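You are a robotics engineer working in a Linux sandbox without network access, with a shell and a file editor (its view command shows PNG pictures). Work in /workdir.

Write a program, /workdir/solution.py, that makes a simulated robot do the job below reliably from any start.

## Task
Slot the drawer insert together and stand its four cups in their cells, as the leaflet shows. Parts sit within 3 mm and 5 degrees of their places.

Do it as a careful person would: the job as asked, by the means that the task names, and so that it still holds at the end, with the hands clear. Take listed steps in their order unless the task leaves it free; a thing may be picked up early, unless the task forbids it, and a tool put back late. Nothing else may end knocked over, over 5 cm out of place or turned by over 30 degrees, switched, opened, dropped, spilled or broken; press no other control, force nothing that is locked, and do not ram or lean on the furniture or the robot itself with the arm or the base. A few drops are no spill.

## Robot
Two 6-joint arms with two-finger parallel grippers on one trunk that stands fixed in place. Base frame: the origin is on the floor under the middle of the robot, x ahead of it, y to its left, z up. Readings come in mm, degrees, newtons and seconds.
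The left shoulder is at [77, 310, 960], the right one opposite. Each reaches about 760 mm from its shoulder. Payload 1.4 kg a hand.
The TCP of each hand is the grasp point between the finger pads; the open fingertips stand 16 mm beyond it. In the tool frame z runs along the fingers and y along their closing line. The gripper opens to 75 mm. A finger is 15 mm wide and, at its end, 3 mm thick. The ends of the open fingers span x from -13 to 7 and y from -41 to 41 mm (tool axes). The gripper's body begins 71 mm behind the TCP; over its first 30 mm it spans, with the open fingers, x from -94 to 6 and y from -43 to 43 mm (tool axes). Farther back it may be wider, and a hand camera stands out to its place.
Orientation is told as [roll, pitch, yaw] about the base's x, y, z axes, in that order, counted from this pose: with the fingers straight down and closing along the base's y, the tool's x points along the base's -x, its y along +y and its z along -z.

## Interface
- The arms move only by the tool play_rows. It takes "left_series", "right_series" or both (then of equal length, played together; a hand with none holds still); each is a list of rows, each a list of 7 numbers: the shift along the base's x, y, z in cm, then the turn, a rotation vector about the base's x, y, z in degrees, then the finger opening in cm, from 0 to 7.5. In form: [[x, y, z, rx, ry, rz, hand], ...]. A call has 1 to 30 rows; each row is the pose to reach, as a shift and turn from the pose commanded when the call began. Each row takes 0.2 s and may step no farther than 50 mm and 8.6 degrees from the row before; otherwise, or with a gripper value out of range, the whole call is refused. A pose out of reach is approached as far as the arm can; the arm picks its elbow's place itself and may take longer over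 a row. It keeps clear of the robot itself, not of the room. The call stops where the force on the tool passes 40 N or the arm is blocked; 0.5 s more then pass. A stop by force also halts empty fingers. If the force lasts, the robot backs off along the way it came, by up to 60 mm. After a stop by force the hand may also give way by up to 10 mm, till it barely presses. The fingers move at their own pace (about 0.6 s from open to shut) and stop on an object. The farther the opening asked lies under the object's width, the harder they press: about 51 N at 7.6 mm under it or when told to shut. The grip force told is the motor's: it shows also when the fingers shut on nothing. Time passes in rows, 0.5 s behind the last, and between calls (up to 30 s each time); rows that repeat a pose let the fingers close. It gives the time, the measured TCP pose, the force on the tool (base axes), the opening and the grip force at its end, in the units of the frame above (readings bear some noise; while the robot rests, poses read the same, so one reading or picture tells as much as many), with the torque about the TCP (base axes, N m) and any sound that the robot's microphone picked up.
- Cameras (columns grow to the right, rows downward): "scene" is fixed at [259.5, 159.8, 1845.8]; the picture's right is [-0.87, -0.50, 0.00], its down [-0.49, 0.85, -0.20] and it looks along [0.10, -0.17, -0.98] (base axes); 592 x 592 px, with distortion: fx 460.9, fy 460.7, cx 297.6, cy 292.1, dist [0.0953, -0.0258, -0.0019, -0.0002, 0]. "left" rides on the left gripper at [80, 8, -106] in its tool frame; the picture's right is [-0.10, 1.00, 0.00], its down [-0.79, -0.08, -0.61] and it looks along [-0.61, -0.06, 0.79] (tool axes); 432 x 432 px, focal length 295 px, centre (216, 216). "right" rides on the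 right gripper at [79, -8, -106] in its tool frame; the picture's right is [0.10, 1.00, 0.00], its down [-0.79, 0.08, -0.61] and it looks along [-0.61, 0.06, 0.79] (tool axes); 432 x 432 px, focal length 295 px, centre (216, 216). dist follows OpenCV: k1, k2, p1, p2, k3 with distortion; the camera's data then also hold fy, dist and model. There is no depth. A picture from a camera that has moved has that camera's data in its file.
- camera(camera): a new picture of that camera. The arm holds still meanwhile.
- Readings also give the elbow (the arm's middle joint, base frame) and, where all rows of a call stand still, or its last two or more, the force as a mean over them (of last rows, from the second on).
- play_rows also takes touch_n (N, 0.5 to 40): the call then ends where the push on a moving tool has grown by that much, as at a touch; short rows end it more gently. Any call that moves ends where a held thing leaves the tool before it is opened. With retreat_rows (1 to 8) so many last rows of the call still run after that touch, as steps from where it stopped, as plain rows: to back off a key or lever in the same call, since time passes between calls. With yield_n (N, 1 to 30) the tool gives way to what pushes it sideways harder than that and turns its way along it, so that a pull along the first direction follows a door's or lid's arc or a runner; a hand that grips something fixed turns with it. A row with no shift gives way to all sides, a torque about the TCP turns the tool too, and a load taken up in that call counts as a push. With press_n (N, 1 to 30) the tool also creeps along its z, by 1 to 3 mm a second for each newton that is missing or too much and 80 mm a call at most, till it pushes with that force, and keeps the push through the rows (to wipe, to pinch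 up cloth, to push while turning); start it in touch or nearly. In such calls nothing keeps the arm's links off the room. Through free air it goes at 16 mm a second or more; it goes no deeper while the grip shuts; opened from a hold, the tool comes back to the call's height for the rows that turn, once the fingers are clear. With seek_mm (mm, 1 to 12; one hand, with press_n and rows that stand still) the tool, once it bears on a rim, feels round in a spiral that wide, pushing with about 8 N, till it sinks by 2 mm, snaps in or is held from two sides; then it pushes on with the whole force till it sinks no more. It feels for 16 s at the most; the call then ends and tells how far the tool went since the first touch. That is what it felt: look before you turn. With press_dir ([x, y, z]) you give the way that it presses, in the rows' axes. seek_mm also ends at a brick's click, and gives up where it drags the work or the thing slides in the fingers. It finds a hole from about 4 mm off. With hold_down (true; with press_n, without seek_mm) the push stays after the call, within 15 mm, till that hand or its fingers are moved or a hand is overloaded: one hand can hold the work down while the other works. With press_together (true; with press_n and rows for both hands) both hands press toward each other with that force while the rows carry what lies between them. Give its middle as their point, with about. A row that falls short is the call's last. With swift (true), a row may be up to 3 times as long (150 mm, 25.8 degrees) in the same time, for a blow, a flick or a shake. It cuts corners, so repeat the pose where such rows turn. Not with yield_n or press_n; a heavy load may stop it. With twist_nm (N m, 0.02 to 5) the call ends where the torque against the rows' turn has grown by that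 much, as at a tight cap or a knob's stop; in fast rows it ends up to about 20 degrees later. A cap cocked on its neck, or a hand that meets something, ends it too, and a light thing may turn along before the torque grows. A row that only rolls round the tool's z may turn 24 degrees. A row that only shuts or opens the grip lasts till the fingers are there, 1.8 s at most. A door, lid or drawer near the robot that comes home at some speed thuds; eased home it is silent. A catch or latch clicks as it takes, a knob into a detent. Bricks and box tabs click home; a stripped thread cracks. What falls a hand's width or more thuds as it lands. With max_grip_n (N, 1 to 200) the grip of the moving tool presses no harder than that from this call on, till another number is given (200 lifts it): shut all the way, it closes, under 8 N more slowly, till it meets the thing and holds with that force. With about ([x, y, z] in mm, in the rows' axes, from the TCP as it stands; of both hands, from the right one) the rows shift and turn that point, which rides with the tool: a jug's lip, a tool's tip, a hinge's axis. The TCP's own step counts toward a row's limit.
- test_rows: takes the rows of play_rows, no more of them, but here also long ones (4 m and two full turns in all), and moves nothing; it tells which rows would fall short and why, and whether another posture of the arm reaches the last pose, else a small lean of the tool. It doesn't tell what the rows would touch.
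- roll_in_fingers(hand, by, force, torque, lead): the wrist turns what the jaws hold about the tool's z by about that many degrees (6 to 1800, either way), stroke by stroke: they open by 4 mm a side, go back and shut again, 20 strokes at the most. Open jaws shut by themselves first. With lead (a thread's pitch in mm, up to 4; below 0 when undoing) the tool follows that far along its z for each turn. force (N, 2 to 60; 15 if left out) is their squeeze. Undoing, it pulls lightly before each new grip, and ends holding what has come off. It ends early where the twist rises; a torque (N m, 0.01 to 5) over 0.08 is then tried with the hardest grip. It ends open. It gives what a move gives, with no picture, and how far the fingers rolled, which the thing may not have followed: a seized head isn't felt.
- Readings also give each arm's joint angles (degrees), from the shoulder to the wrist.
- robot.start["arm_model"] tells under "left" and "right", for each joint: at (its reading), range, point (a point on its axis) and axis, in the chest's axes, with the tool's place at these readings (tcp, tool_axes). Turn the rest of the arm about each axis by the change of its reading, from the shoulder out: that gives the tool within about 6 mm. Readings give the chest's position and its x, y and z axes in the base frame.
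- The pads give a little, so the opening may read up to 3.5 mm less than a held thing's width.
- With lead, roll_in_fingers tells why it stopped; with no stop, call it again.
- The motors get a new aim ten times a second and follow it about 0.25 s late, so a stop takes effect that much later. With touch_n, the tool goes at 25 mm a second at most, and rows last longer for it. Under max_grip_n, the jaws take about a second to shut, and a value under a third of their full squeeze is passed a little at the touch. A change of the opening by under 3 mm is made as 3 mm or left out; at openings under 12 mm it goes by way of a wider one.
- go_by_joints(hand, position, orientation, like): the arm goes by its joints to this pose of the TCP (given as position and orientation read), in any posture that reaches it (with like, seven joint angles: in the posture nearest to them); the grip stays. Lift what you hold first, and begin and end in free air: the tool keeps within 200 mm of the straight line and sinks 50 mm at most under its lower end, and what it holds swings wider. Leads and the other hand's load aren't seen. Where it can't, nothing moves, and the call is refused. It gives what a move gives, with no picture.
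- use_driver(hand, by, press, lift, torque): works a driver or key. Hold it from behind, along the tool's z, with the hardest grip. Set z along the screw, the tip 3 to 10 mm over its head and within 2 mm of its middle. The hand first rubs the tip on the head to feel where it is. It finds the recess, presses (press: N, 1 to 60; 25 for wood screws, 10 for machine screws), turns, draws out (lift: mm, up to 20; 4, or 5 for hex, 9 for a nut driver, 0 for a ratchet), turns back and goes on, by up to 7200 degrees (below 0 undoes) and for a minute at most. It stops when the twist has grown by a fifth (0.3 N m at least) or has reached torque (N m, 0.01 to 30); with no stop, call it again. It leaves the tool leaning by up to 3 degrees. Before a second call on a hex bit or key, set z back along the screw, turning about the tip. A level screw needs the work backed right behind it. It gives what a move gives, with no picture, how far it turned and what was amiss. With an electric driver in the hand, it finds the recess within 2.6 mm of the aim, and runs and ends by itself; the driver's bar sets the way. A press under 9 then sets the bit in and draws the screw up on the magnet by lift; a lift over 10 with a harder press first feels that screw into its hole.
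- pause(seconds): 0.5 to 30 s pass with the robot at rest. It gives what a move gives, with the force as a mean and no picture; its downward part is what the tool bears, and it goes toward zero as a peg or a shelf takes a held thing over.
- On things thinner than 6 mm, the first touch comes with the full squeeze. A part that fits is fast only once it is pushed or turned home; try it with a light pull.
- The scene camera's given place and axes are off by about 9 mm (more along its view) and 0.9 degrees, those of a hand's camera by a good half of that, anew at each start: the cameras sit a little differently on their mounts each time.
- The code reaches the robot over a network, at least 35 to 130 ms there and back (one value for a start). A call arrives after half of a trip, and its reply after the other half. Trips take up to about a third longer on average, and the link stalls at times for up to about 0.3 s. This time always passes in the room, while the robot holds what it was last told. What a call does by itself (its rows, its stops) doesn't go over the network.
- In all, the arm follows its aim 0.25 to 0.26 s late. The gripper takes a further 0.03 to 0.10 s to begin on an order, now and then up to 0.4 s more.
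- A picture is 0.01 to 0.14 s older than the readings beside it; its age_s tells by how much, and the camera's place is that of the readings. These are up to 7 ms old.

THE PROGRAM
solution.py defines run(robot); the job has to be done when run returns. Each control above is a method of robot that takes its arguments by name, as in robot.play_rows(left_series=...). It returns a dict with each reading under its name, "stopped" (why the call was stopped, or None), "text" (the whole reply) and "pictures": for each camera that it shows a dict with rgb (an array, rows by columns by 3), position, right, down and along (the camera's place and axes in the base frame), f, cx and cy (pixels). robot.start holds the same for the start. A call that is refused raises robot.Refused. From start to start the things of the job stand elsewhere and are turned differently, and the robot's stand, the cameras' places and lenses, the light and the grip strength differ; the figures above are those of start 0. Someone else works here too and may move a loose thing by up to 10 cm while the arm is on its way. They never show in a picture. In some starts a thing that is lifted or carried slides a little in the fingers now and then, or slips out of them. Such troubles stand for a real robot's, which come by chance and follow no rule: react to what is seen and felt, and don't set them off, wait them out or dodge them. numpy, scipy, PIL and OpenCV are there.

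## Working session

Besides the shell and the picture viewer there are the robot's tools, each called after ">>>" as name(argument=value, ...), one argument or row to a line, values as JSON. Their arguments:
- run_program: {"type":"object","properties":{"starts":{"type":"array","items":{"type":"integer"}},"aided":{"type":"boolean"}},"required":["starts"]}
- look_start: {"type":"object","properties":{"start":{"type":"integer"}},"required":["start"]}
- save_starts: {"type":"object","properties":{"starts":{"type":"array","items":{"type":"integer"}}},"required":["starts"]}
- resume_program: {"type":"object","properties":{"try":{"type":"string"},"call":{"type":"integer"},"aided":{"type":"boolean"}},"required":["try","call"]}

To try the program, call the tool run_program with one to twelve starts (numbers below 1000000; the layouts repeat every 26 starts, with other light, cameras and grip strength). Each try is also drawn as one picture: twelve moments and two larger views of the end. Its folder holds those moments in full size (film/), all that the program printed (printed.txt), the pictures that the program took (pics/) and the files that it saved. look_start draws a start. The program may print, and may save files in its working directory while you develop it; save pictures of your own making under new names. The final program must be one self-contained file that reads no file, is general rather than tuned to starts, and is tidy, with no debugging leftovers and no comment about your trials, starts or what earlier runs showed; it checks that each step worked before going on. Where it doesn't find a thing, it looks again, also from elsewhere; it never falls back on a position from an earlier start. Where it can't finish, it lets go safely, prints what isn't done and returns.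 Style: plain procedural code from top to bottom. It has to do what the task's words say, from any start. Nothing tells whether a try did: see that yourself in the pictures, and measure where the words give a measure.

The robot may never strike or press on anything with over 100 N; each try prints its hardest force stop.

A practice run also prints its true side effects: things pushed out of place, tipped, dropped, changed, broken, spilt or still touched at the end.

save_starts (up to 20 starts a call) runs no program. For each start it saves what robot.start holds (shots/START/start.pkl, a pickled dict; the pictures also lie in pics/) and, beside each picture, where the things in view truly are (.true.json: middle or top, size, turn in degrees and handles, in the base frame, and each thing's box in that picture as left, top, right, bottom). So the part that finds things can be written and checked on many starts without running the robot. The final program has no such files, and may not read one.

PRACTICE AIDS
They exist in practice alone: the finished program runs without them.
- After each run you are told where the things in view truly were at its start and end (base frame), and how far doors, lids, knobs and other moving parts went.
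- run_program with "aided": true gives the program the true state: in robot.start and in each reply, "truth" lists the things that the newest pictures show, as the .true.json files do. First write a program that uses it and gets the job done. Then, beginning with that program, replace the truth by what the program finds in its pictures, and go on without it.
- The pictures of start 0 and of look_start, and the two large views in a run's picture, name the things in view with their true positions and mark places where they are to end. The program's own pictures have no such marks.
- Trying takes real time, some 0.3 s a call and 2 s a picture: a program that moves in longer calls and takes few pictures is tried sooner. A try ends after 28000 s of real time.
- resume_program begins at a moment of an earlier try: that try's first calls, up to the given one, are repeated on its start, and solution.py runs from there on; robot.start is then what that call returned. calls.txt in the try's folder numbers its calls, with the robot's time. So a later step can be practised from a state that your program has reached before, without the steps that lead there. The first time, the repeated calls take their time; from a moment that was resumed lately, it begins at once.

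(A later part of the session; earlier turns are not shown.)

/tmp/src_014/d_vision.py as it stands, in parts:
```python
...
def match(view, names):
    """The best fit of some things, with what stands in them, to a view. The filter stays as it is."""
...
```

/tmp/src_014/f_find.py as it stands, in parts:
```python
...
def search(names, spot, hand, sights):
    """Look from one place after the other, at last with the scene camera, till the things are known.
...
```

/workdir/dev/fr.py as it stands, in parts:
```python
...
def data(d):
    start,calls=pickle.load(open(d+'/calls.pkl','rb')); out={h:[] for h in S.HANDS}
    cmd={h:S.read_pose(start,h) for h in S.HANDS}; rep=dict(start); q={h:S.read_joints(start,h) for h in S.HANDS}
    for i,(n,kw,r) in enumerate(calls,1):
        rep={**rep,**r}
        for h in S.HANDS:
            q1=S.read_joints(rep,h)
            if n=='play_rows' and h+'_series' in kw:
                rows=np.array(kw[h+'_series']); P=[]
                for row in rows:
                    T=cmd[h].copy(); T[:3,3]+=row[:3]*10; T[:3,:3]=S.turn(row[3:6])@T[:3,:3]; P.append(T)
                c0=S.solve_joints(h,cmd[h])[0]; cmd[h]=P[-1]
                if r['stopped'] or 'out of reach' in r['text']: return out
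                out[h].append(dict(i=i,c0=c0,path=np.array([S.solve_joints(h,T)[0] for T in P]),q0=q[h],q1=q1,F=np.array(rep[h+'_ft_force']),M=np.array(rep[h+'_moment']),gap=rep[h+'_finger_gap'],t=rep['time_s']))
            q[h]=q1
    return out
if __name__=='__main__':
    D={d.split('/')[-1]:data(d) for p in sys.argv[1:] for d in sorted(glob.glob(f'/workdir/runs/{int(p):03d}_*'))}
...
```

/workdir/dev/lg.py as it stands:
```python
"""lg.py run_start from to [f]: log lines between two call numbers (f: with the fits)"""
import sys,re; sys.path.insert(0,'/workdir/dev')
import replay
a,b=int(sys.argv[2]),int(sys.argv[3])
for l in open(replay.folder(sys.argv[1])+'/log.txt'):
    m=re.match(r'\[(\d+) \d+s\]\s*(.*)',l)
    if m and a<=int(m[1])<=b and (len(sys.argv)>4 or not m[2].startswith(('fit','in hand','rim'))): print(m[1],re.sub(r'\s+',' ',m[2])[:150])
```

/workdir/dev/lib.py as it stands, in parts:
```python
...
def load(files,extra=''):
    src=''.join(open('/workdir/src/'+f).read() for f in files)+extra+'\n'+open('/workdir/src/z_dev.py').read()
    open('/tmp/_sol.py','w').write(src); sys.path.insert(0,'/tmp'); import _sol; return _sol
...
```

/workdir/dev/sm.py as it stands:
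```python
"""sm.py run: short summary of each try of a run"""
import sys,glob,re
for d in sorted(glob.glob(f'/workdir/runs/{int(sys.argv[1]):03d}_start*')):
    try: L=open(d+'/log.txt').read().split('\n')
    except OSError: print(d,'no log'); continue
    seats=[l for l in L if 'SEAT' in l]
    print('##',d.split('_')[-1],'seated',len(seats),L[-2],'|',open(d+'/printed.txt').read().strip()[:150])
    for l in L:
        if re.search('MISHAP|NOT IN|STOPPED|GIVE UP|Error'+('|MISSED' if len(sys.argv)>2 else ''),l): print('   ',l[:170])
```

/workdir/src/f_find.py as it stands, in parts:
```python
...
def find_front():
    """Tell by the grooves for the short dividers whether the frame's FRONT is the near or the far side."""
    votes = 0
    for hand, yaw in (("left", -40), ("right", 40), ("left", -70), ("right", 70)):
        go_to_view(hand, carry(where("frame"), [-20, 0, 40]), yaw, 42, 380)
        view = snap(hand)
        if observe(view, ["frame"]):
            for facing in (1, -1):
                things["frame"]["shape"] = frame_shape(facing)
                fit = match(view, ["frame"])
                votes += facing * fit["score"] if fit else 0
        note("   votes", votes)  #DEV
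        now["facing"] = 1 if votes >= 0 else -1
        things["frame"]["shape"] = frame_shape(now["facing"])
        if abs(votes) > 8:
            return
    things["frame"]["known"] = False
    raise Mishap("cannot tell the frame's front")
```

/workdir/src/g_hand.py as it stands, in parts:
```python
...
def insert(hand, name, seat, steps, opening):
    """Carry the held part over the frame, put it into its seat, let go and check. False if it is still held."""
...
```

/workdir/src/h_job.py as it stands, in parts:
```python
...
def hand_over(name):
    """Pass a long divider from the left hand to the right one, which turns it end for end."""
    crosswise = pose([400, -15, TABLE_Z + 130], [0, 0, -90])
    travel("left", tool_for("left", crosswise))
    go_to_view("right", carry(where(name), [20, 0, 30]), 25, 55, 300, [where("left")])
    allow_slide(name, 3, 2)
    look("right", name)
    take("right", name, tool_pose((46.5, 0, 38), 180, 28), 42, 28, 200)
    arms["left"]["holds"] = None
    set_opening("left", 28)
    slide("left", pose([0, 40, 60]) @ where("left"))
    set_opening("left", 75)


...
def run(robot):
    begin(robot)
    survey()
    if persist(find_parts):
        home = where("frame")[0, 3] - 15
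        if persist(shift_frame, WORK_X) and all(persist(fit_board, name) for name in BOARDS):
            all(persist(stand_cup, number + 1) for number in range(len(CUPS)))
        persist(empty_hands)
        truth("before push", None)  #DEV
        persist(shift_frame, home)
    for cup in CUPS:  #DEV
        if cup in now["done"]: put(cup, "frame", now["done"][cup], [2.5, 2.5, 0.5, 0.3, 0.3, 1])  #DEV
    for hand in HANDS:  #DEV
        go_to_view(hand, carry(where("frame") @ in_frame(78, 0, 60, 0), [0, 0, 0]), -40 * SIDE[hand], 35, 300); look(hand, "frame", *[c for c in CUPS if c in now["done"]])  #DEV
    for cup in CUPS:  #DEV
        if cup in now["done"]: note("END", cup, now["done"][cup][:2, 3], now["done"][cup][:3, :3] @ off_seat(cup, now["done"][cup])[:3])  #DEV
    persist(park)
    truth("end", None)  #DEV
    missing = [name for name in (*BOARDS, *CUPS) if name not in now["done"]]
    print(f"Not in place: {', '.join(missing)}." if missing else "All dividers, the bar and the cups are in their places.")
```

```bash
cd /workdir && cat > dev/tr.py <<'E'
"""tr.py run: true cup offsets (aided runs) at the TRUTH moments"""
import sys,glob,re,pickle,numpy as np
np.set_printoptions(precision=1,suppress=True,linewidth=200)
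CELLS=np.array([(109.5,90.75),(109.5,-30.25),(46.5,30.25),(46.5,-90.75)])
def things(rep):
    t=rep.get('truth'); return t['things'] if isinstance(t,dict) else t
def frame_of(T):
    """frame pose from the frame and the boards"""
    f=[t for t in T if t['name']=='insert frame']
    if not f: return None
    f=f[0]; c=np.array(f['centre'][:2]); a=np.radians(f['yaw']+90)
    A=[[1/.29,0,0],[0,1/.29,0],[0,0,1/np.radians(.29)]]; b=[0,0,0]
    R=np.array([[np.cos(a),-np.sin(a)],[np.sin(a),np.cos(a)]])
    for t in T:
        if t['name'] in('short divider','long divider') and abs(t['centre'][2]-771)<2:
            p=R.T@(t['centre'][:2]-c); dy=(t['yaw']-f['yaw']+45)%90-45
            A.append([0,0,1/np.radians(.35)]); b.append(np.radians(dy)/np.radians(.35))
            if t['name'][0]=='s':
                n=min((78,15),key=lambda v:abs(v-p[0])); A+= [[1/.4,0,0],[0,1/.6,n/.6]]; b+=[(p[0]-n)/.4,p[1]/.6]
            else:
                n=min((-60.5,0,60.5),key=lambda v:abs(v-p[1])); A+=[[1/.6,0,-n/.6],[0,1/.4,0]]; b+=[p[0]/.6,(p[1]-n)/.4]
    d=np.linalg.lstsq(np.array(A),np.array(b),rcond=None)[0]; c=c+R@d[:2]; a+=d[2]
    return c,np.array([[np.cos(a),-np.sin(a)],[np.sin(a),np.cos(a)]])
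def offsets(T):
    F=frame_of(T); out={}
    if F is None: return out
    for t in T:
        if 'cup' in t['name'] and 'insert' in t['name']:
            p=F[1].T@(t['centre'][:2]-F[0]); k=np.linalg.norm(CELLS-p,axis=1).argmin()
            if np.linalg.norm(CELLS[k]-p)<15: out[k]=np.r_[p-CELLS[k],t['centre'][2]-779,t['tilt']]
    return out
if __name__=='__main__':
  for d in sorted(glob.glob(f'/workdir/runs/{int(sys.argv[1]):03d}_start*')):
    s,calls=pickle.load(open(d+'/calls.pkl','rb')); L=open(d+'/log.txt').read().split('\n')
    rows={}; have=set(); cur=None; last=''
    for l in L:
        if 'centre' in l: last=re.sub(r'\s+',' ',l.split('centre')[1])
        if ' tilt ' in l: tl=re.sub(r'\s+',' ',l.split('tilt')[1])
        if 'SEAT' in l and 'cup' in l and cur is not None: rows[cur]['seat']=np.array([float(v) for v in re.search(r'cup \d \[(.*?)\]',l)[1].split()])[:2]
        m=re.match(r'\[(\d+) .*TRUTH (held|open|risen|before push|end)',l)
        if m:
            o=offsets(things(calls[int(m[1])-1][2]))
            if m[2]=='held': cur=None; c0=last
            if m[2] in('held','open','risen'):
                new=[k for k in o if k not in have]
                if new: cur=new[0]; rows.setdefault(cur,{})[m[2]]=o[cur]; rows[cur]['vis']=c0; rows[cur]['tl']=tl
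                if m[2]=='risen': have|=set(o)
            else:
                for k in o: rows.setdefault(k,{})[m[2]]=o[k]
    print('##',d.split('_')[-1])
    for k,r in sorted(rows.items()):
        print(k,'vis',r.get('vis'),'held',r.get('held'),'open',r.get('open',np.zeros(0))[:2],'risen',r.get('risen',np.zeros(0))[:2],'seat',r.get('seat'),'pre',r.get('before push',np.zeros(0))[:2],'end',r.get('end',np.zeros(0))[:2])
E
python3 dev/tr.py 15 | sed 's/  */ /g; s/\[ /[/g; s/ \]/]/g'; python3 dev/sm.py 15
```

```text
## start107
0 vis [-0.11 1. 3.31] held [-0.1 1.5 4. 1.] open [-0.1 1.5] risen [-0.1 1.5] seat [-1.1 -0.] pre [-0.1 1.5] end [0.9 0.4]
1 vis [0.91 -0.61 4.37] held [1.1 -0.5 4. 0.] open [1.1 -0.5] risen [1.1 -0.5] seat [1.1 -1.3] pre [1.1 -0.5] end [0.2 -0.7]
2 vis [-0.25 -0.39 2.51] held [-0. -0.1 2. 0.] open [-0. -0.1] risen [-0. -0.1] seat [0.5 -1.5] pre [-0. -0.1] end [0. -0.4]
3 vis [0.33 0.7 5.29] held [3.1 0.9 5. 2.] open [3.1 0.9] risen [3.1 0.9] seat [0.4 -1.1] pre [3.1 0.9] end [1.3 -0.3]
## start108
0 vis [0.55 0.26 7.4] held [2.9 -0. 7. 1.] open [2.9 -0.] risen [2.9 -0.] seat [2. 0.9] pre [2.9 -0.] end [2.5 0.1]
1 vis [-0.89 0.03 3.54] held [-1. 0.3 3. 0.] open [-1. 0.3] risen [-1. 0.3] seat [-0.3 -0.8] pre [-1.2 0.] end [-0.5 0.1]
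2 vis [-0.34 -0.65 2.89] held [-0.2 -0.3 3. 0.] open [-0.2 -0.3] risen [-0.2 -0.3] seat [-0.5 -1.] pre [-0.2 -0.3] end [-0.5 -0.4]
3 vis [-0.32 -0.67 3.13] held [-0.3 -0.4 3. 1.] open [0.7 -0.4] risen [0.7 -0.4] seat [1.2 -0.7] pre [0.7 -0.4] end [0.5 -0.4]
## start109
0 vis [0.29 0.9 7.66] held [2.6 0.5 8. 2.] open [2.6 0.5] risen [2.6 0.5] seat [0.4 1.3] pre [2.6 0.5] end [2.5 0.2]
1 vis [-0.85 0.38 3.98] held [-1.3 0.5 3. 1.] open [-1.3 0.5] risen [-1.3 0.5] seat [-0.6 -1.6] pre [-1.3 0.5] end [-1.4 0.2]
2 vis [-0.48 -1.51 3.92] held [-1.4 -0.9 4. 0.] open [-1.4 -0.9] risen [-1.4 -0.9] seat [-0.4 -1.6] pre [-1.4 -0.9] end [-1.4 -1.4]
3 vis [-0.3 0.35 4.16] held [0.7 0.2 4. 2.] open [1.7 0.2] risen [1.7 0.2] seat [-0.7 -1.2] pre [1.7 -0.] end [0.7 0.6]
## start110
0 vis [0.05 -0.95 6.08] held [2.1 -1. 6. 2.] open [1.1 -1.] risen [1.1 -1.] seat [-0.1 -0.] pre [1.1 -1.] end [1.9 -0.1]
1 vis [0.04 1. 6.64] held [-0. 1. 6. 0.] open [-0. 1.] risen [-0. 1.] seat [0.6 -0.9] pre [-0. 1.] end [-0.2 0.9]
2 vis [-0.86 -0.05 3.72] held [-1. -0.3 3. 0.] open [-0.9 0.7] risen [-0.9 0.7] seat [0.3 -1.1] pre [-0.9 0.7] end [-0.1 0.5]
3 vis [0.11 -0.23 2.93] held [0.9 -0.4 3. 2.] open [1.9 -0.4] risen [1.9 -0.4] seat [-0.4 -1.6] pre [1.9 -0.4] end [2.8 -0.5]
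## start117
0 vis [0.15 -0.21 5.08] held [2.9 -0.3 5. 2.] open [2.9 -0.3] risen [2.9 -0.3] seat [2.4 1.2] pre [2.7 -0.] end [2.4 -0.2]
1 vis [0.47 -0.69 4.27] held [0.8 -0. 4. 0.] open [-0.2 -0.1] risen [-0.2 -0.1] seat [0.7 -1.4] pre [-0.2 -0.1] end [1. -0.4]
2 vis [0.41 0.52 3.06] held [0.2 0.9 2. 0.] open [0.2 0.9] risen [0.2 0.9] seat [0.4 -0.5] pre [0.2 0.9] end [0.1 0.2]
3 vis [0.39 -0.52 4.66] held [0.3 0.9 5. 1.] open [1.3 0.9] risen [1.3 0.9] seat [1.2 -0.7] pre [1.3 0.9] end [1.7 0.1]
## start119
0 vis [-0.47 -0.02 2.4] held [-1.2 0.3 3. 1.] open [-1.2 0.3] risen [-1.2 0.3] seat [0.3 -0.7] pre [-1.2 0.3] end [-1.6 0.9]
1 vis [-0.28 -0.39 3.06] held [-0.4 0.3 3. 0.] open [-0.4 0.3] risen [-0.4 0.3] seat [0. -1.2] pre [-0.4 0.3] end [-0.9 0.9]
2 vis [-0.94 -0.25 2.24] held [-1.3 -0.1 2. 0.] open [-1.3 -0.1] risen [-1.3 -0.1] seat [-0.5 -1.3] pre [-1.3 -0.1] end [-1.7 -0.5]
3 vis [-0.7 0.62 3.67] held [2.6 0.9 4. 1.] open [3.6 0.9] risen [3.6 0.9] seat [0.5 0.2] pre [3.6 0.9] end [2.9 1.6]
## start120
0 vis [-1.17 0.22 3.95] held [2.5 0.2 3. 3.] open [2.5 0.2] risen [2.5 0.2] seat [2. -0.5] pre [2.5 0.4] end [2.5 0.1]
1 vis [-0.96 -0.01 3.41] held [-0.5 0.2 3. 1.] open [-2.5 -0.8] risen [-2.5 -0.8] seat [-2. -1.5] pre [-2.5 -0.6] end [-2.3 -0.1]
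2 vis [2.21 -1.6 3.4] held [1.5 -1.1 2. 0.] open [1.5 -1.1] risen [1.5 -1.1] seat [1.2 -2.1] pre [1.5 -1.1] end [0.6 -1.6]
3 vis [-1.04 0.02 3.95] held [-0.5 -0.1 4. 1.] open [0.5 -0.1] risen [0.5 -0.1] seat [-1.4 -1.2] pre [0.5 -0.1] end [0.8 0.4]
## start121
## start122
0 vis [1.47 -1.59 4.09] held [1.3 -2.5 4. 1.] open [2.3 -1.5] risen [2.3 -1.5] seat [-0.9 -2.1] pre [2.3 -1.8] end [2.8 -2.6]
1 vis [-0.66 -0.01 3.34] held [-0.5 -0.4 3. 0.] open [-0.5 -0.2] risen [-0.5 -0.2] seat [0.1 -1.3] pre [-0.9 -0.8] end [-1. -0.7]
2 vis [-0.38 -0.17 4.55] held [-1.2 -0.5 4. 0.] open [-1.2 -0.5] risen [-1.2 -0.5] seat [-0.1 -1.1] pre [-1.3 -0.7] end [-1.1 -0.4]
3 vis [0.01 -0.28 9.59] held [1.4 -0.7 10. 4.] open [2.4 -0.7] risen [2.4 -0.7] seat [0.8 -1.1] pre [2.4 -0.7] end [2.1 -0.3]
## start125
0 vis [-0.49 0.31 2.81] held [0.4 -0.3 3. 1.] open [1.4 -0.3] risen [1.4 -0.3] seat [-0.8 -0.4] pre [1.4 -0.2] end [0. 0.6]
1 vis [0.27 -0.48 4.77] held [-0.3 -0.9 4. 0.] open [-0.3 -0.9] risen [-0.3 -0.9] seat [0.5 -1.] pre [-0.3 -1.2] end [0.6 -0.4]
2 vis [0.5 0.7 5.39] held [0.6 1.2 5. 1.] open [1.6 1.2] risen [1.6 1.2] seat [1.7 0.9] pre [1.6 1.2] end [0.8 1.3]
3 vis [-0.9 0.27 3.8] held [1.8 0.1 3. 1.] open [1.8 0.1] risen [1.8 0.1] seat [0.7 -0.4] pre [1.8 0.1] end [2.3 0.3]
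## start127
0 vis [-0.76 -0.43 13.85] held [2. -0.1 14. 1.] open [4. -0.1] risen [4. -0.1] seat [1. 1.1] pre [4. -0.1] end [3. -0.]
1 vis [0.86 -0.62 4.07] held [1. -1.1 3. 0.] open [1. -1.1] risen [1. -1.1] seat [1.2 -0.7] pre [1. -1.1] end [1.4 -0.1]
2 vis [0.22 -0.58 4.88] held [1. -0.6 4. 0.] open [1. -0.6] risen [1. -0.6] seat [0.8 -1.2] pre [1. -0.6] end [0.7 -0.3]
3 vis [-0.15 0.05 4.03] held [1. -0.6 4. 2.] open [2. -0.6] risen [2. -0.6] seat [2.1 -1.] pre [2. -0.6] end [2.1 0.7]
## start128
0 vis [-0.25 -1.17 7.79] held [1.6 -1.8 8. 1.] open [2.6 -1.8] risen [2.6 -1.8] seat [2.2 0.6] pre [2.6 -0.8] end [2.8 -1.4]
1 vis [-0.67 0.69 4.68] held [-1.3 0.2 4. 0.] open [-1.3 0.2] risen [-1.3 0.2] seat [-0.1 1.7] pre [-1.3 0.2] end [-1. 0.5]
2 vis [-0.42 -0.48 3.42] held [-1.4 -0.4 3. 0.] open [-1.4 -0.4] risen [-1.4 -0.4] seat [-0.5 1.1] pre [-1.4 -0.4] end [-1.1 -0.1]
3 vis [-0.21 0.58 5.12] held [0.8 0.6 5. 2.] open [1.8 0.6] risen [1.8 0.6] seat [-0.6 -0.3] pre [1.8 0.6] end [2.1 0.9]
## start107 seated 10 cpu 109 | All dividers, the bar and the cups are in their places.
    [71 117s]    NOT IN
    [174 263s] STOPPED None ['left hand out of reach, approached as far as the arm can: row 4 (row 4: the arm would meet the other arm; short by 10.0 mm and 1.0 degrees)']
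    [175 264s] STOPPED None ['left hand out of reach, approached as far as the arm can: row 2 (row 2: the arm would meet the other arm; short by 6.0 mm and 1.0 degrees)']
    [176 265s] STOPPED None ['left hand out of reach, approached as far as the arm can: row 1 (row 1: the arm would meet the other arm; short by 4.0 mm and 0.0 degrees)']
    [179 266s] STOPPED None ['left hand out of reach, approached as far as the arm can: row 1 (row 1: the arm would meet the other arm; short by 6.0 mm and 0.0 degrees)']
    [180 267s] STOPPED None ['left hand out of reach, approached as far as the arm can: row 1 (row 1: the arm would meet the other arm; short by 3.0 mm and 0.0 degrees)']
    [181 268s] STOPPED None ['left hand out of reach, approached as far as the arm can: row 1 (row 1: the arm would meet the other arm; short by 3.0 mm and 0.0 degrees)']
    [184 270s] STOPPED None ['left hand out of reach, approached as far as the arm can: row 1 (row 1: the arm would meet the other arm; short by 7.0 mm and 0.0 degrees)']
    [185 270s] STOPPED None ['left hand out of reach, approached as far as the arm can: row 1 (row 1: the arm would meet the other arm; short by 3.0 mm and 0.0 degrees)']
    [186 272s] STOPPED None ['left hand out of reach, approached as far as the arm can: row 2 (row 2: the arm would meet the other arm; short by 8.0 mm and 1.0 degrees)']
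    [189 273s] STOPPED None ['left hand out of reach, approached as far as the arm can: row 1 (row 1: the arm would meet the other arm; short by 6.0 mm and 0.0 degrees)']
    [190 274s] STOPPED None ['left hand out of reach, approached as far as the arm can: row 1 (row 1: the arm would meet the other arm; short by 4.0 mm and 0.0 degrees)']
    [191 275s] STOPPED None ['left hand out of reach, approached as far as the arm can: row 2 (row 2: the arm would meet the other arm; short by 9.0 mm and 1.0 degrees)']
    [194 277s] STOPPED None ['left hand out of reach, approached as far as the arm can: row 1 (row 1: the arm would meet the other arm; short by 6.0 mm and 0.0 degrees)']
    [195 278s] STOPPED None ['left hand out of reach, approached as far as the arm can: row 2 (row 2: the arm would meet the other arm; short by 8.0 mm and 1.0 degrees)']
    [196 279s] STOPPED None ['left hand out of reach, approached as far as the arm can: row 2 (row 2: the arm would meet the other arm; short by 9.0 mm and 1.0 degrees)']
    [198 279s]    NOT IN
## start108 seated 10 cpu 109 | All dividers, the bar and the cups are in their places.
    [400 596s]    NOT IN
## start109 seated 10 cpu 102 | All dividers, the bar and the cups are in their places.
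## start110 seated 10 cpu 112 | All dividers, the bar and the cups are in their places.
## start117 seated 10 cpu 104 | All dividers, the bar and the cups are in their places.
## start119 seated 10 cpu 115 | All dividers, the bar and the cups are in their places.
    [296 404s]    NOT IN
    [392 539s] STOPPED stopped in row 6 (right hand): the held thing left the tool; the commanded pose is now the measured one []
    [392 539s] MISHAP the teal cup 1 slipped out of the right hand
## start120 seated 10 cpu 134 | All dividers, the bar and the cups are in their places.
    [24 42s] STOPPED None ["left hand out of reach, approached as far as the arm can: row 1 (row 1: the arm can't take that pose from this posture; short by 0.0 mm and 3.0 de
    [71 103s]    NOT IN
    [399 550s]    NOT IN
    [423 581s]    NOT IN
    [457 622s]    NOT IN
## start121 seated 2 cpu 59 | Gave up: the long 1 does not go into its place.
Not in place: long 1, long 2, long 3, bar, teal cup 1, teal cup 2, white cup 1, white cup 2.
    [154 238s] STOPPED None ['right hand out of reach, approached as far as the arm can: row 15 (row 15: the arm would meet the other arm; short by 4.0 mm and 1.0 degrees)']
    [154 238s] MISHAP the right arm's way is blocked
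    [159 243s] STOPPED None ['left hand out of reach, approached as far as the arm can: row 1 (row 1: the arm would meet the other arm; short by 11.0 mm and 0.0 degrees)']
    [160 244s] STOPPED None ['left hand out of reach, approached as far as the arm can: row 4 (row 4: the arm would meet the other arm; short by 4.0 mm and 0.0 degrees)']
    [161 246s] STOPPED None ['left hand out of reach, approached as far as the arm can: row 4 (row 4: the arm would meet the other arm; short by 5.0 mm and 0.0 degrees)']
    [164 247s] STOPPED None ['left hand out of reach, approached as far as the arm can: row 2 (row 2: the arm would meet the other arm; short by 4.0 mm and 0.0 degrees)']
    [165 249s] STOPPED None ['left hand out of reach, approached as far as the arm can: row 4 (row 4: the arm would meet the other arm; short by 5.0 mm and 0.0 degrees)']
    [166 250s] STOPPED None ['left hand out of reach, approached as far as the arm can: row 4 (row 4: the arm would meet the other arm; short by 5.0 mm and 0.0 degrees)']
    [169 252s] STOPPED None ['left hand out of reach, approached as far as the arm can: row 2 (row 2: the arm would meet the other arm; short by 3.0 mm and 0.0 degrees)']
    [170 253s] STOPPED None ['left hand out of reach, approached as far as the arm can: row 4 (row 4: the arm would meet the other arm; short by 4.0 mm and 0.0 degrees)']
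    [171 255s] STOPPED None ['left hand out of reach, approached as far as the arm can: row 4 (row 4: the arm would meet the other arm; short by 4.0 mm and 0.0 degrees)']
    [174 256s] STOPPED None ['left hand out of reach, approached as far as the arm can: row 2 (row 2: the arm would meet the other arm; short by 4.0 mm and 0.0 degrees)']
    [175 258s] STOPPED None ['left hand out of reach, approached as far as the arm can: row 3 (row 3: the arm would meet the other arm; short by 3.0 mm and 0.0 degrees)']
    [176 259s] STOPPED None ['left hand out of reach, approached as far as the arm can: row 3 (row 3: the arm would meet the other arm; short by 3.0 mm and 0.0 degrees)']
    [179 260s] STOPPED None ['left hand out of reach, approached as far as the arm can: row 2 (row 2: the arm would meet the other arm; short by 3.0 mm and 0.0 degrees)']
    [180 262s] STOPPED None ['left hand out of reach, approached as far as the arm can: row 4 (row 4: the arm would meet the other arm; short by 4.0 mm and 0.0 degrees)']
    [181 263s] STOPPED None ['left hand out of reach, approached as far as the arm can: row 3 (row 3: the arm would meet the other arm; short by 4.0 mm and 0.0 degrees)']
    [183 263s]    NOT IN
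    [189 274s] STOPPED None ['left hand out of reach, approached as far as the arm can: row 8 (row 8: the arm would meet the other arm; short by 4.0 mm and 0.0 degrees)']
    [190 275s] STOPPED None ['left hand out of reach, approached as far as the arm can: row 4 (row 4: the arm would meet the other arm; short by 4.0 mm and 0.0 degrees)']
    [191 276s] STOPPED None ['left hand out of reach, approached as far as the arm can: row 2 (row 2: the arm would meet the other arm; short by 5.0 mm and 0.0 degrees)']
    [195 279s] STOPPED None ['left hand out of reach, approached as far as the arm can: row 1 (row 1: the arm would meet the other arm; short by 7.0 mm and 1.0 degrees)']
    [196 280s] STOPPED None ['left hand out of reach, approached as far as the arm can: row 1 (row 1: the arm would meet the other arm; short by 5.0 mm and 0.0 degrees)']
    [199 282s] STOPPED None ['left hand out of reach, approached as far as the arm can: row 1 (row 1: the arm would meet the other arm; short by 33.0 mm and 4.0 degrees)']
    [200 282s] STOPPED None ['left hand out of reach, approached as far as the arm can: row 1 (row 1: the arm would meet the other arm; short by 5.0 mm and 0.0 degrees)']
    [201 283s] STOPPED None ['left hand out of reach, approached as far as the arm can: row 1 (row 1: the arm would meet the other arm; short by 5.0 mm and 0.0 degrees)']
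    [204 285s] STOPPED None ['left hand out of reach, approached as far as the arm can: row 1 (row 1: the arm would meet the other arm; short by 5.0 mm and 0.0 degrees)']
    [205 286s] STOPPED None ['left hand out of reach, approached as far as the arm can: row 1 (row 1: the arm would meet the other arm; short by 5.0 mm and 0.0 degrees)']
    [206 286s] STOPPED None ['left hand out of reach, approached as far as the arm can: row 2 (row 2: the arm would meet the other arm; short by 4.0 mm and 0.0 degrees)']
    [209 288s] STOPPED None ['left hand out of reach, approached as far as the arm can: row 1 (row 1: the arm would meet the other arm; short by 5.0 mm and 0.0 degrees)']
    [210 289s] STOPPED None ['left hand out of reach, approached as far as the arm can: row 1 (row 1: the arm would meet the other arm; short by 5.0 mm and 0.0 degrees)']
    [211 290s] STOPPED None ['left hand out of reach, approached as far as the arm can: row 1 (row 1: the arm would meet the other arm; short by 5.0 mm and 0.0 degrees)']
    [213 290s]    NOT IN
    [219 301s] STOPPED None ['left hand out of reach, approached as far as the arm can: row 1 (row 1: the arm would meet the other arm; short by 22.0 mm and 3.0 degrees)']
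    [220 302s] STOPPED None ['left hand out of reach, approached as far as the arm can: row 4 (row 4: the arm would meet the other arm; short by 6.0 mm and 1.0 degrees)']
< truncated lines 128-208 >
...eft hand out of reach, approached as far as the arm can: row 6 (row 6: the arm would meet the other arm; short by 3.0 mm and 0.0 degrees)']
    [365 426s] MISHAP the left arm's way is blocked
    [370 432s] STOPPED None ['left hand out of reach, approached as far as the arm can: row 3 (row 3: the arm would meet the other arm; short by 11.0 mm and 1.0 degrees)']
    [371 433s] STOPPED None ['left hand out of reach, approached as far as the arm can: row 2 (row 2: the arm would meet the other arm; short by 8.0 mm and 0.0 degrees)']
    [372 434s] STOPPED None ['left hand out of reach, approached as far as the arm can: row 2 (row 2: the arm would meet the other arm; short by 6.0 mm and 0.0 degrees)']
    [375 435s] STOPPED None ['left hand out of reach, approached as far as the arm can: row 1 (row 1: the arm would meet the other arm; short by 3.0 mm and 0.0 degrees)']
    [376 436s] STOPPED None ['left hand out of reach, approached as far as the arm can: row 2 (row 2: the arm would meet the other arm; short by 7.0 mm and 0.0 degrees)']
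    [377 437s] STOPPED None ['left hand out of reach, approached as far as the arm can: row 2 (row 2: the arm would meet the other arm; short by 7.0 mm and 0.0 degrees)']
    [380 439s] STOPPED None ['left hand out of reach, approached as far as the arm can: row 1 (row 1: the arm would meet the other arm; short by 5.0 mm and 0.0 degrees)']
    [381 440s] STOPPED None ['left hand out of reach, approached as far as the arm can: row 2 (row 2: the arm would meet the other arm; short by 7.0 mm and 0.0 degrees)']
    [382 441s] STOPPED None ['left hand out of reach, approached as far as the arm can: row 2 (row 2: the arm would meet the other arm; short by 7.0 mm and 0.0 degrees)']
    [385 442s] STOPPED None ['left hand out of reach, approached as far as the arm can: row 1 (row 1: the arm would meet the other arm; short by 4.0 mm and 0.0 degrees)']
    [386 443s] STOPPED None ['left hand out of reach, approached as far as the arm can: row 2 (row 2: the arm would meet the other arm; short by 7.0 mm and 0.0 degrees)']
    [387 444s] STOPPED None ['left hand out of reach, approached as far as the arm can: row 2 (row 2: the arm would meet the other arm; short by 7.0 mm and 0.0 degrees)']
    [390 446s] STOPPED None ['left hand out of reach, approached as far as the arm can: row 1 (row 1: the arm would meet the other arm; short by 4.0 mm and 0.0 degrees)']
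    [391 447s] STOPPED None ['left hand out of reach, approached as far as the arm can: row 2 (row 2: the arm would meet the other arm; short by 7.0 mm and 0.0 degrees)']
    [392 448s] STOPPED None ['left hand out of reach, approached as far as the arm can: row 2 (row 2: the arm would meet the other arm; short by 8.0 mm and 0.0 degrees)']
    [394 448s]    NOT IN
    [400 457s] STOPPED None ['left hand out of reach, approached as far as the arm can: row 3 (row 3: the arm would meet the other arm; short by 5.0 mm and 0.0 degrees)']
    [401 458s] STOPPED None ['left hand out of reach, approached as far as the arm can: row 2 (row 2: the arm would meet the other arm; short by 6.0 mm and 1.0 degrees)']
    [402 459s] STOPPED None ['left hand out of reach, approached as far as the arm can: row 2 (row 2: the arm would meet the other arm; short by 6.0 mm and 1.0 degrees)']
    [405 461s] STOPPED None ['left hand out of reach, approached as far as the arm can: row 1 (row 1: the arm would meet the other arm; short by 4.0 mm and 1.0 degrees)']
    [406 462s] STOPPED None ['left hand out of reach, approached as far as the arm can: row 2 (row 2: the arm would meet the other arm; short by 8.0 mm and 1.0 degrees)']
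    [407 463s] STOPPED None ['left hand out of reach, approached as far as the arm can: row 2 (row 2: the arm would meet the other arm; short by 8.0 mm and 1.0 degrees)']
    [410 464s] STOPPED None ['left hand out of reach, approached as far as the arm can: row 1 (row 1: the arm would meet the other arm; short by 4.0 mm and 1.0 degrees)']
    [411 466s] STOPPED None ['left hand out of reach, approached as far as the arm can: row 2 (row 2: the arm would meet the other arm; short by 7.0 mm and 1.0 degrees)']
    [412 466s] STOPPED None ['left hand out of reach, approached as far as the arm can: row 2 (row 2: the arm would meet the other arm; short by 8.0 mm and 1.0 degrees)']
    [415 468s] STOPPED None ['left hand out of reach, approached as far as the arm can: row 1 (row 1: the arm would meet the other arm; short by 4.0 mm and 1.0 degrees)']
    [416 469s] STOPPED None ['left hand out of reach, approached as far as the arm can: row 2 (row 2: the arm would meet the other arm; short by 8.0 mm and 1.0 degrees)']
    [417 470s] STOPPED None ['left hand out of reach, approached as far as the arm can: row 2 (row 2: the arm would meet the other arm; short by 7.0 mm and 1.0 degrees)']
    [420 472s] STOPPED None ['left hand out of reach, approached as far as the arm can: row 1 (row 1: the arm would meet the other arm; short by 4.0 mm and 1.0 degrees)']
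    [421 473s] STOPPED None ['left hand out of reach, approached as far as the arm can: row 2 (row 2: the arm would meet the other arm; short by 7.0 mm and 1.0 degrees)']
    [422 473s] STOPPED None ['left hand out of reach, approached as far as the arm can: row 1 (row 1: the arm would meet the other arm; short by 3.0 mm and 0.0 degrees)']
    [424 473s]    NOT IN
    [425 475s] STOPPED None ['left hand out of reach, approached as far as the arm can: row 2 (row 2: the arm would meet the other arm; short by 7.0 mm and 0.0 degrees)']
    [430 480s] STOPPED None ['left hand out of reach, approached as far as the arm can: row 1 (row 1: the arm would meet the other arm; short by 19.0 mm and 2.0 degrees)']
    [431 481s] STOPPED None ['left hand out of reach, approached as far as the arm can: row 2 (row 2: the arm would meet the other arm; short by 3.0 mm and 1.0 degrees)']
    [432 482s] STOPPED None ['left hand out of reach, approached as far as the arm can: row 2 (row 2: the arm would meet the other arm; short by 4.0 mm and 1.0 degrees)']
    [435 484s] STOPPED None ['left hand out of reach, approached as far as the arm can: row 2 (row 2: the arm would meet the other arm; short by 11.0 mm and 2.0 degrees)']
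    [436 485s] STOPPED None ['left hand out of reach, approached as far as the arm can: row 2 (row 2: the arm would meet the other arm; short by 4.0 mm and 1.0 degrees)']
    [437 486s] STOPPED None ['left hand out of reach, approached as far as the arm can: row 2 (row 2: the arm would meet the other arm; short by 4.0 mm and 1.0 degrees)']
    [440 488s] STOPPED None ['left hand out of reach, approached as far as the arm can: row 1 (row 1: the arm would meet the other arm; short by 3.0 mm and 1.0 degrees)']
    [441 489s] STOPPED None ['left hand out of reach, approached as far as the arm can: row 2 (row 2: the arm would meet the other arm; short by 5.0 mm and 1.0 degrees)']
    [442 490s] STOPPED None ['left hand out of reach, approached as far as the arm can: row 2 (row 2: the arm would meet the other arm; short by 4.0 mm and 1.0 degrees)']
    [445 491s] STOPPED None ['left hand out of reach, approached as far as the arm can: row 1 (row 1: the arm would meet the other arm; short by 3.0 mm and 1.0 degrees)']
    [446 492s] STOPPED None ['left hand out of reach, approached as far as the arm can: row 2 (row 2: the arm would meet the other arm; short by 4.0 mm and 1.0 degrees)']
    [447 493s] STOPPED None ['left hand out of reach, approached as far as the arm can: row 2 (row 2: the arm would meet the other arm; short by 5.0 mm and 1.0 degrees)']
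    [450 495s] STOPPED None ['left hand out of reach, approached as far as the arm can: row 1 (row 1: the arm would meet the other arm; short by 3.0 mm and 1.0 degrees)']
    [451 496s] STOPPED None ['left hand out of reach, approached as far as the arm can: row 2 (row 2: the arm would meet the other arm; short by 5.0 mm and 1.0 degrees)']
    [452 497s] STOPPED None ['left hand out of reach, approached as far as the arm can: row 2 (row 2: the arm would meet the other arm; short by 4.0 mm and 1.0 degrees)']
    [454 497s]    NOT IN
    [455 500s] MISHAP the long 1 does not go into its place
## start122 seated 10 cpu 121 | All dividers, the bar and the cups are in their places.
    [61 93s]    NOT IN
    [201 265s]    NOT IN
## start125 seated 10 cpu 161 | All dividers, the bar and the cups are in their places.
    [29 52s] MISHAP the frame is not where it was
    [152 248s]    NOT IN
    [212 341s] STOPPED None ['left hand out of reach, approached as far as the arm can: row 2 (row 2: the arm would meet the other arm; short by 3.0 mm and 0.0 degrees)']
    [213 342s] STOPPED None ['left hand out of reach, approached as far as the arm can: row 3 (row 3: the arm would meet the other arm; short by 4.0 mm and 0.0 degrees)']
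    [214 344s] STOPPED None ['left hand out of reach, approached as far as the arm can: row 4 (row 4: the arm would meet the other arm; short by 5.0 mm and 0.0 degrees)']
    [217 346s] STOPPED None ['left hand out of reach, approached as far as the arm can: row 2 (row 2: the arm would meet the other arm; short by 3.0 mm and 0.0 degrees)']
    [218 347s] STOPPED None ['left hand out of reach, approached as far as the arm can: row 4 (row 4: the arm would meet the other arm; short by 5.0 mm and 0.0 degrees)']
    [219 348s] STOPPED None ['left hand out of reach, approached as far as the arm can: row 3 (row 3: the arm would meet the other arm; short by 3.0 mm and 0.0 degrees)']
    [222 351s] STOPPED None ['left hand out of reach, approached as far as the arm can: row 3 (row 3: the arm would meet the other arm; short by 6.0 mm and 1.0 degrees)']
    [223 352s] STOPPED None ['left hand out of reach, approached as far as the arm can: row 4 (row 4: the arm would meet the other arm; short by 5.0 mm and 0.0 degrees)']
    [224 354s] STOPPED None ['left hand out of reach, approached as far as the arm can: row 4 (row 4: the arm would meet the other arm; short by 4.0 mm and 0.0 degrees)']
    [227 359s] STOPPED None ['left hand out of reach, approached as far as the arm can: row 3 (row 3: the arm would meet the other arm; short by 6.0 mm and 1.0 degrees)']
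    [228 360s] STOPPED None ['left hand out of reach, approached as far as the arm can: row 4 (row 4: the arm would meet the other arm; short by 3.0 mm and 0.0 degrees)']
    [229 362s] STOPPED None ['left hand out of reach, approached as far as the arm can: row 4 (row 4: the arm would meet the other arm; short by 3.0 mm and 0.0 degrees)']
    [232 364s] STOPPED None ['left hand out of reach, approached as far as the arm can: row 3 (row 3: the arm would meet the other arm; short by 5.0 mm and 0.0 degrees)']
    [233 366s] STOPPED None ['left hand out of reach, approached as far as the arm can: row 5 (row 5: the arm would meet the other arm; short by 3.0 mm and 0.0 degrees)']
    [234 367s] STOPPED None ['left hand out of reach, approached as far as the arm can: row 4 (row 4: the arm would meet the other arm; short by 4.0 mm and 0.0 degrees)']
    [236 367s]    NOT IN
    [237 372s] STOPPED None ['left hand out of reach, approached as far as the arm can: row 2 (row 2: the arm would meet the other arm; short by 10.0 mm and 0.0 degrees)']
    [238 373s] STOPPED None ['left hand out of reach, approached as far as the arm can: row 3 (row 3: the arm would meet the other arm; short by 5.0 mm and 0.0 degrees)']
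    [238 373s] MISHAP the left arm's way is blocked
    [239 374s] STOPPED None ['left hand out of reach, approached as far as the arm can: row 1 (row 1: the arm would meet the other arm; short by 4.0 mm and 0.0 degrees)']
    [239 374s] MISHAP the left arm's way is blocked
    [244 382s] STOPPED None ['left hand out of reach, approached as far as the arm can: row 8 (row 8: the arm would meet the other arm; short by 4.0 mm and 0.0 degrees)']
    [245 383s] STOPPED None ['left hand out of reach, approached as far as the arm can: row 3 (row 3: the arm would meet the other arm; short by 3.0 mm and 0.0 degrees)']
    [246 385s] STOPPED None ['left hand out of reach, approached as far as the arm can: row 4 (row 4: the arm would meet the other arm; short by 3.0 mm and 0.0 degrees)']
    [249 388s] STOPPED None ['left hand out of reach, approached as far as the arm can: row 5 (row 5: the arm would meet the other arm; short by 5.0 mm and 0.0 degrees)']
    [250 389s] STOPPED None ['left hand out of reach, approached as far as the arm can: row 5 (row 5: the arm would meet the other arm; short by 4.0 mm and 0.0 degrees)']
    [251 391s] STOPPED None ['left hand out of reach, approached as far as the arm can: row 6 (row 6: the arm would meet the other arm; short by 4.0 mm and 0.0 degrees)']
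    [254 393s] STOPPED None ['left hand out of reach, approached as far as the arm can: row 3 (row 3: the arm would meet the other arm; short by 4.0 mm and 0.0 degrees)']
    [255 395s] STOPPED None ['left hand out of reach, approached as far as the arm can: row 5 (row 5: the arm would meet the other arm; short by 3.0 mm and 0.0 degrees)']
    [256 397s] STOPPED None ['left hand out of reach, approached as far as the arm can: row 5 (row 5: the arm would meet the other arm; short by 4.0 mm and 0.0 degrees)']
    [259 399s] STOPPED None ['left hand out of reach, approached as far as the arm can: row 4 (row 4: the arm would meet the other arm; short by 5.0 mm and 1.0 degrees)']
    [260 401s] STOPPED None ['left hand out of reach, approached as far as the arm can: row 5 (row 5: the arm would meet the other arm; short by 4.0 mm and 0.0 degrees)']
    [261 403s] STOPPED None ['left hand out of reach, approached as far as the arm can: row 7 (row 7: the arm would meet the other arm; short by 4.0 mm and 1.0 degrees)']
    [264 405s] STOPPED None ['left hand out of reach, approached as far as the arm can: row 3 (row 3: the arm would meet the other arm; short by 3.0 mm and 0.0 degrees)']
    [265 407s] STOPPED None ['left hand out of reach, approached as far as the arm can: row 5 (row 5: the arm would meet the other arm; short by 3.0 mm and 0.0 degrees)']
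    [266 408s] STOPPED None ['left hand out of reach, approached as far as the arm can: row 6 (row 6: the arm would meet the other arm; short by 4.0 mm and 0.0 degrees)']
    [268 408s]    NOT IN
    [269 410s] STOPPED None ['left hand out of reach, approached as far as the arm can: row 2 (row 2: the arm would meet the other arm; short by 4.0 mm and 0.0 degrees)']
    [280 425s] STOPPED None ['left hand out of reach, approached as far as the arm can: row 2 (row 2: the arm would meet the other arm; short by 7.0 mm and 1.0 degrees)']
    [393 573s]    NOT IN
    [420 602s]    NOT IN
    [597 868s]    NOT IN
## start127 seated 10 cpu 100 | All dividers, the bar and the cups are in their places.
## start128 seated 10 cpu 105 | All dividers, the bar and the cups are in their places.
```

```bash
cd /workdir && cat > dev/sm.py <<'E'
"""sm.py run: short summary of each try of a run"""
import sys,glob,re
for d in sorted(glob.glob(f'/workdir/runs/{int(sys.argv[1]):03d}_start*')):
    try: L=open(d+'/log.txt').read().split('\n')
    except OSError: print(d,'no log'); continue
    seats=[l for l in L if 'SEAT' in l]; out=[]; stops={}
    for l in L:
        n=re.match(r'\[(\d+)',l); n=n[1] if n else ''
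        if 'STOPPED' in l:
            k=re.sub(r'[\d.]+','',l.split('STOPPED')[1]); k=('meet' if 'meet' in k else 'posture' if 'posture' in k else k[:70]); stops.setdefault(k,[]).append(n)
        elif re.search('MISHAP|NOT IN|DROPPED|AGAIN|Error'+('|MISSED' if len(sys.argv)>2 else ''),l): out.append(n+' '+re.sub(r'\s+',' ',l.split('] ',1)[-1]).strip().replace('MISHAP ','')[:90])
    p=open(d+'/printed.txt').read().strip()
    print('##',d.split('_')[-1],'seated',len(seats),L[-2],'|','OK' if p.startswith('All') else p[:150],'|','; '.join(out[:10]),'|',{k:(len(v),v[0]) for k,v in stops.items()} or '')
E
python3 dev/sm.py 15; grep -n "=====" runs/015_start127/log.txt | tail -12; cat dev/mt.py
```

```text
## start107 seated 10 cpu 109 | OK | 71 NOT IN; 198 NOT IN | {'meet': (15, '174')}
## start108 seated 10 cpu 109 | OK | 400 NOT IN | 
## start109 seated 10 cpu 102 | OK |  | 
## start110 seated 10 cpu 112 | OK |  | 
## start117 seated 10 cpu 104 | OK |  | 
## start119 seated 10 cpu 115 | OK | 296 NOT IN; 392 the teal cup 1 slipped out of the right hand; 397 DROPPED teal cup 1 None True [-0.23 3.65 -0.01 0. 0. 5.19] | {' stopped in row  (right hand): the held thing left the tool; the comma': (1, '392')}
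## start120 seated 10 cpu 134 | OK | 71 NOT IN; 399 NOT IN; 423 NOT IN; 457 NOT IN | {'posture': (1, '24')}
## start121 seated 2 cpu 59 | Gave up: the long 1 does not go into its place.
Not in place: long 1, long 2, long 3, bar, teal cup 1, teal cup 2, white cup 1, white cup 2. | 154 the right arm's way is blocked; 183 NOT IN; 213 NOT IN; 243 NOT IN; 244 the long 1 does not go into its place; 273 NOT IN; 303 NOT IN; 333 NOT IN; 334 the long 1 does not go into its place; 363 NOT IN | {'meet': (152, '154')}
## start122 seated 10 cpu 121 | OK | 61 NOT IN; 201 NOT IN | 
## start125 seated 10 cpu 161 | OK | 29 the frame is not where it was; 152 NOT IN; 236 NOT IN; 238 the left arm's way is blocked; 239 the left arm's way is blocked; 268 NOT IN; 393 NOT IN; 420 NOT IN; 597 NOT IN | {'meet': (35, '212')}
## start127 seated 10 cpu 100 | OK |  | 
## start128 seated 10 cpu 105 | OK |  | 
245:[245 333s] ===== fit_board bar
291:[286 398s] ===== stand_cup 1
292:[286 398s] ===== teal cup 1 [ 369.16 -266.04] [109.5   90.75]
342:[345 483s] ===== stand_cup 2
343:[345 483s] ===== teal cup 2 [ 477.58 -244.14] [ 46.5  -90.75]
388:[393 550s] ===== stand_cup 3
389:[393 550s] ===== white cup 1 [ 580.52 -248.65] [109.5  -30.25]
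442:[451 627s] ===== stand_cup 4
443:[451 627s] ===== white cup 2 [ 707.82 -306.57] [46.5  30.25]
493:[508 709s] ===== empty_hands
495:[509 709s] ===== shift_frame 527.19
512:[534 765s] ===== park
import sys,cv2,numpy as np,glob,os
def mont(files,out,cols=3,size=432,crop=None):
    ims=[]
    for f in files:
        im=cv2.imread(f) if isinstance(f,str) else f
        im=cv2.resize(im,(size,size),interpolation=cv2.INTER_CUBIC)
        if isinstance(f,str): cv2.putText(im,os.path.basename(f)[:-4],(4,16),0,.5,(0,255,255),1)
        ims.append(im)
    while len(ims)%cols: ims.append(np.zeros_like(ims[0]))
    cv2.imwrite(out,np.vstack([np.hstack(ims[i:i+cols]) for i in range(0,len(ims),cols)]))
if __name__=='__main__':
    mont(sys.argv[3:],'/workdir/pics/m.png',int(sys.argv[1]),int(sys.argv[2]))
```

```bash
cd /workdir && python3 dev/lg.py 15_127 286 345 f | cut -c1-120; python3 dev/replay.py 15_127 - 345; ls pics/r | tail -22
```

```text
286 fit left u1.9 frame:357/390 bar:64/68
286 SEAT bar [-0.33 0.05 -2.32] [-0.55 -0.01 -0.01] True
286 ===== stand_cup 1
286 ===== teal cup 1 [ 369.16 -266.04] [109.5 90.75]
286 view right 6.27 35 250
288 fit right u0.8 tealcup1:39/46 tealcup2:27/42
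288 plan 1 4.9 4.9 left 3 0 45 None
288 parks right -130.28
291 fit left u1.0 tealcup1:15/15
293 fit left u0.7 tealcup1:24/30
300 grip teal cup 1 [ 0.61 -0.76 0.16 0.01 0.13 0.13] gap 51.00 40.30
302 fit left u2.5 tealcup1:22/24
303 view right 75 70 332.95
305 fit right u2.1 frame:235/296 tealcup1:19/28
306 fit left u2.8 frame:49/55 tealcup1:20/25
310 fit right u2.0 frame:227/284 tealcup1:16/27
311 fit left u3.0 frame:55/63 tealcup1:20/25
311 in hand [-2.45 -0.32 10.05 -0.01 -1.43 0.03]
311 hover [ 2.35 -0.19 1.8 0. -1.62 0.1 ] True
315 fit right u0.9 frame:221/277 tealcup1:19/25
316 fit left u1.6 frame:58/68 tealcup1:20/25
316 in hand [-2.37 -0.32 10.07 -0.01 -1.49 -0.01]
316 hover [-0.97 0.2 -1.62 -0.19 0.18 -0.02] True
318 fit right u1.3 frame:221/279 tealcup1:19/26
319 fit left u1.5 frame:56/67 tealcup1:17/21
319 in hand [-2.56 -0.31 10.1 -0.06 -1.53 -0.01]
319 step [-1.7 2.82 -1.94 0.29 0.35 0.3 ] high -1.7 F [0.4 0.5 3. ]
321 fit right u0.7 frame:217/278 tealcup1:14/19
322 fit left u1.2 frame:55/69 tealcup1:16/20
322 in hand [-2.79 -0.31 10.06 -0.05 -1.45 -0.06]
322 step [-1.51 -0.68 -2.04 0.12 0.25 -0.04] high -1.9 F [ 6. -3.9 -2.3]
324 fit right u0.9 frame:221/275 tealcup1:11/16
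325 fit left u1.9 frame:59/70 tealcup1:16/20
325 in hand [-3.88 -0.36 10.04 -0.02 -1.41 -0.05]
325 step [ 1.89 -0. 2.6 -0.94 -0.5 0.21] high 3.3 F [-6.2 3.7 -0.3]
327 fit right u1.0 frame:217/270 tealcup1:8/11
328 fit left u1.7 frame:59/74 tealcup1:11/13
328 in hand [-5.09 -0.36 10.07 -0.03 -1.4 -0.04]
328 step [ 0.44 1.66 1.42 -0.27 -0.03 0.09] high 1.6 F [-6.2 4.1 1.7]
332 fit right u1.0 frame:203/258 tealcup1:9/10
333 fit left u1.1 frame:63/80 tealcup1:10/11
333 in hand [-5.47 -0.36 10.09 -0.04 -1.4 -0.03]
333 centre [-1.98 0.55 12.87]
337 fit right u0.7 frame:206/262 tealcup1:8/10
338 fit left u0.7 frame:61/79 tealcup1:12/13
338 in hand [-5.38 -0.35 10.08 -0.04 -1.4 -0.02]
338 centre [-0.76 -0.43 13.85]
338 tilt [-0.06 0.12 -0.13] tool [0. 1.]
339 TRUTH held teal cup 1
341 TRUTH open teal cup 1
344 fit right u0.8 frame:217/274 tealcup1:19/27
345 TRUTH risen teal cup 1
345 SEAT teal cup 1 [1.01 1.08 0.18] [-0.03 0.03 0.02] True
345 ===== stand_cup 2
345 ===== teal cup 2 [ 477.58 -244.14] [ 46.5 -90.75]
345 view right 7.62 35 250
178 fits
293_left_157.jpg
302_left_158.jpg
305_right_159.jpg
306_left_160.jpg
310_right_161.jpg
311_left_162.jpg
315_right_163.jpg
316_left_164.jpg
318_right_165.jpg
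319_left_166.jpg
321_right_167.jpg
322_left_168.jpg
324_right_169.jpg
325_left_170.jpg
327_right_171.jpg
328_left_172.jpg
332_right_173.jpg
333_left_174.jpg
337_right_175.jpg
338_left_176.jpg
344_right_177.jpg
log.txt
```

```bash
cd /workdir && python3 dev/mt.py 3 620 pics/r/293_left_157.jpg pics/r/302_left_158.jpg pics/r/311_left_162.jpg pics/r/338_left_176.jpg pics/r/310_right_161.jpg pics/r/337_right_175.jpg; python3 - <<'E'
import sys,pickle; sys.path.insert(0,'dev')
import tr
s,c=pickle.load(open('runs/015_start127/calls.pkl','rb'))
for n in (293,302,305,310,315,318,321,324,327,332,337,339,341):
    r=c[n-1][2]; T=tr.things(r)
    print(n,[round(v,1) for v in r['left_position']],r['left_orientation'],r['left_finger_gap'],[(t['centre'],t['yaw'],t['tilt']) for t in T if 'teal' in t['name'] and (t['centre'][0]<400 or t['centre'][1]>-200 or t['centre'][2]>780)])
E
```

```text
Traceback (most recent call last):
  File "<stdin>", line 6, in <module>
KeyError: 'left_position'
```

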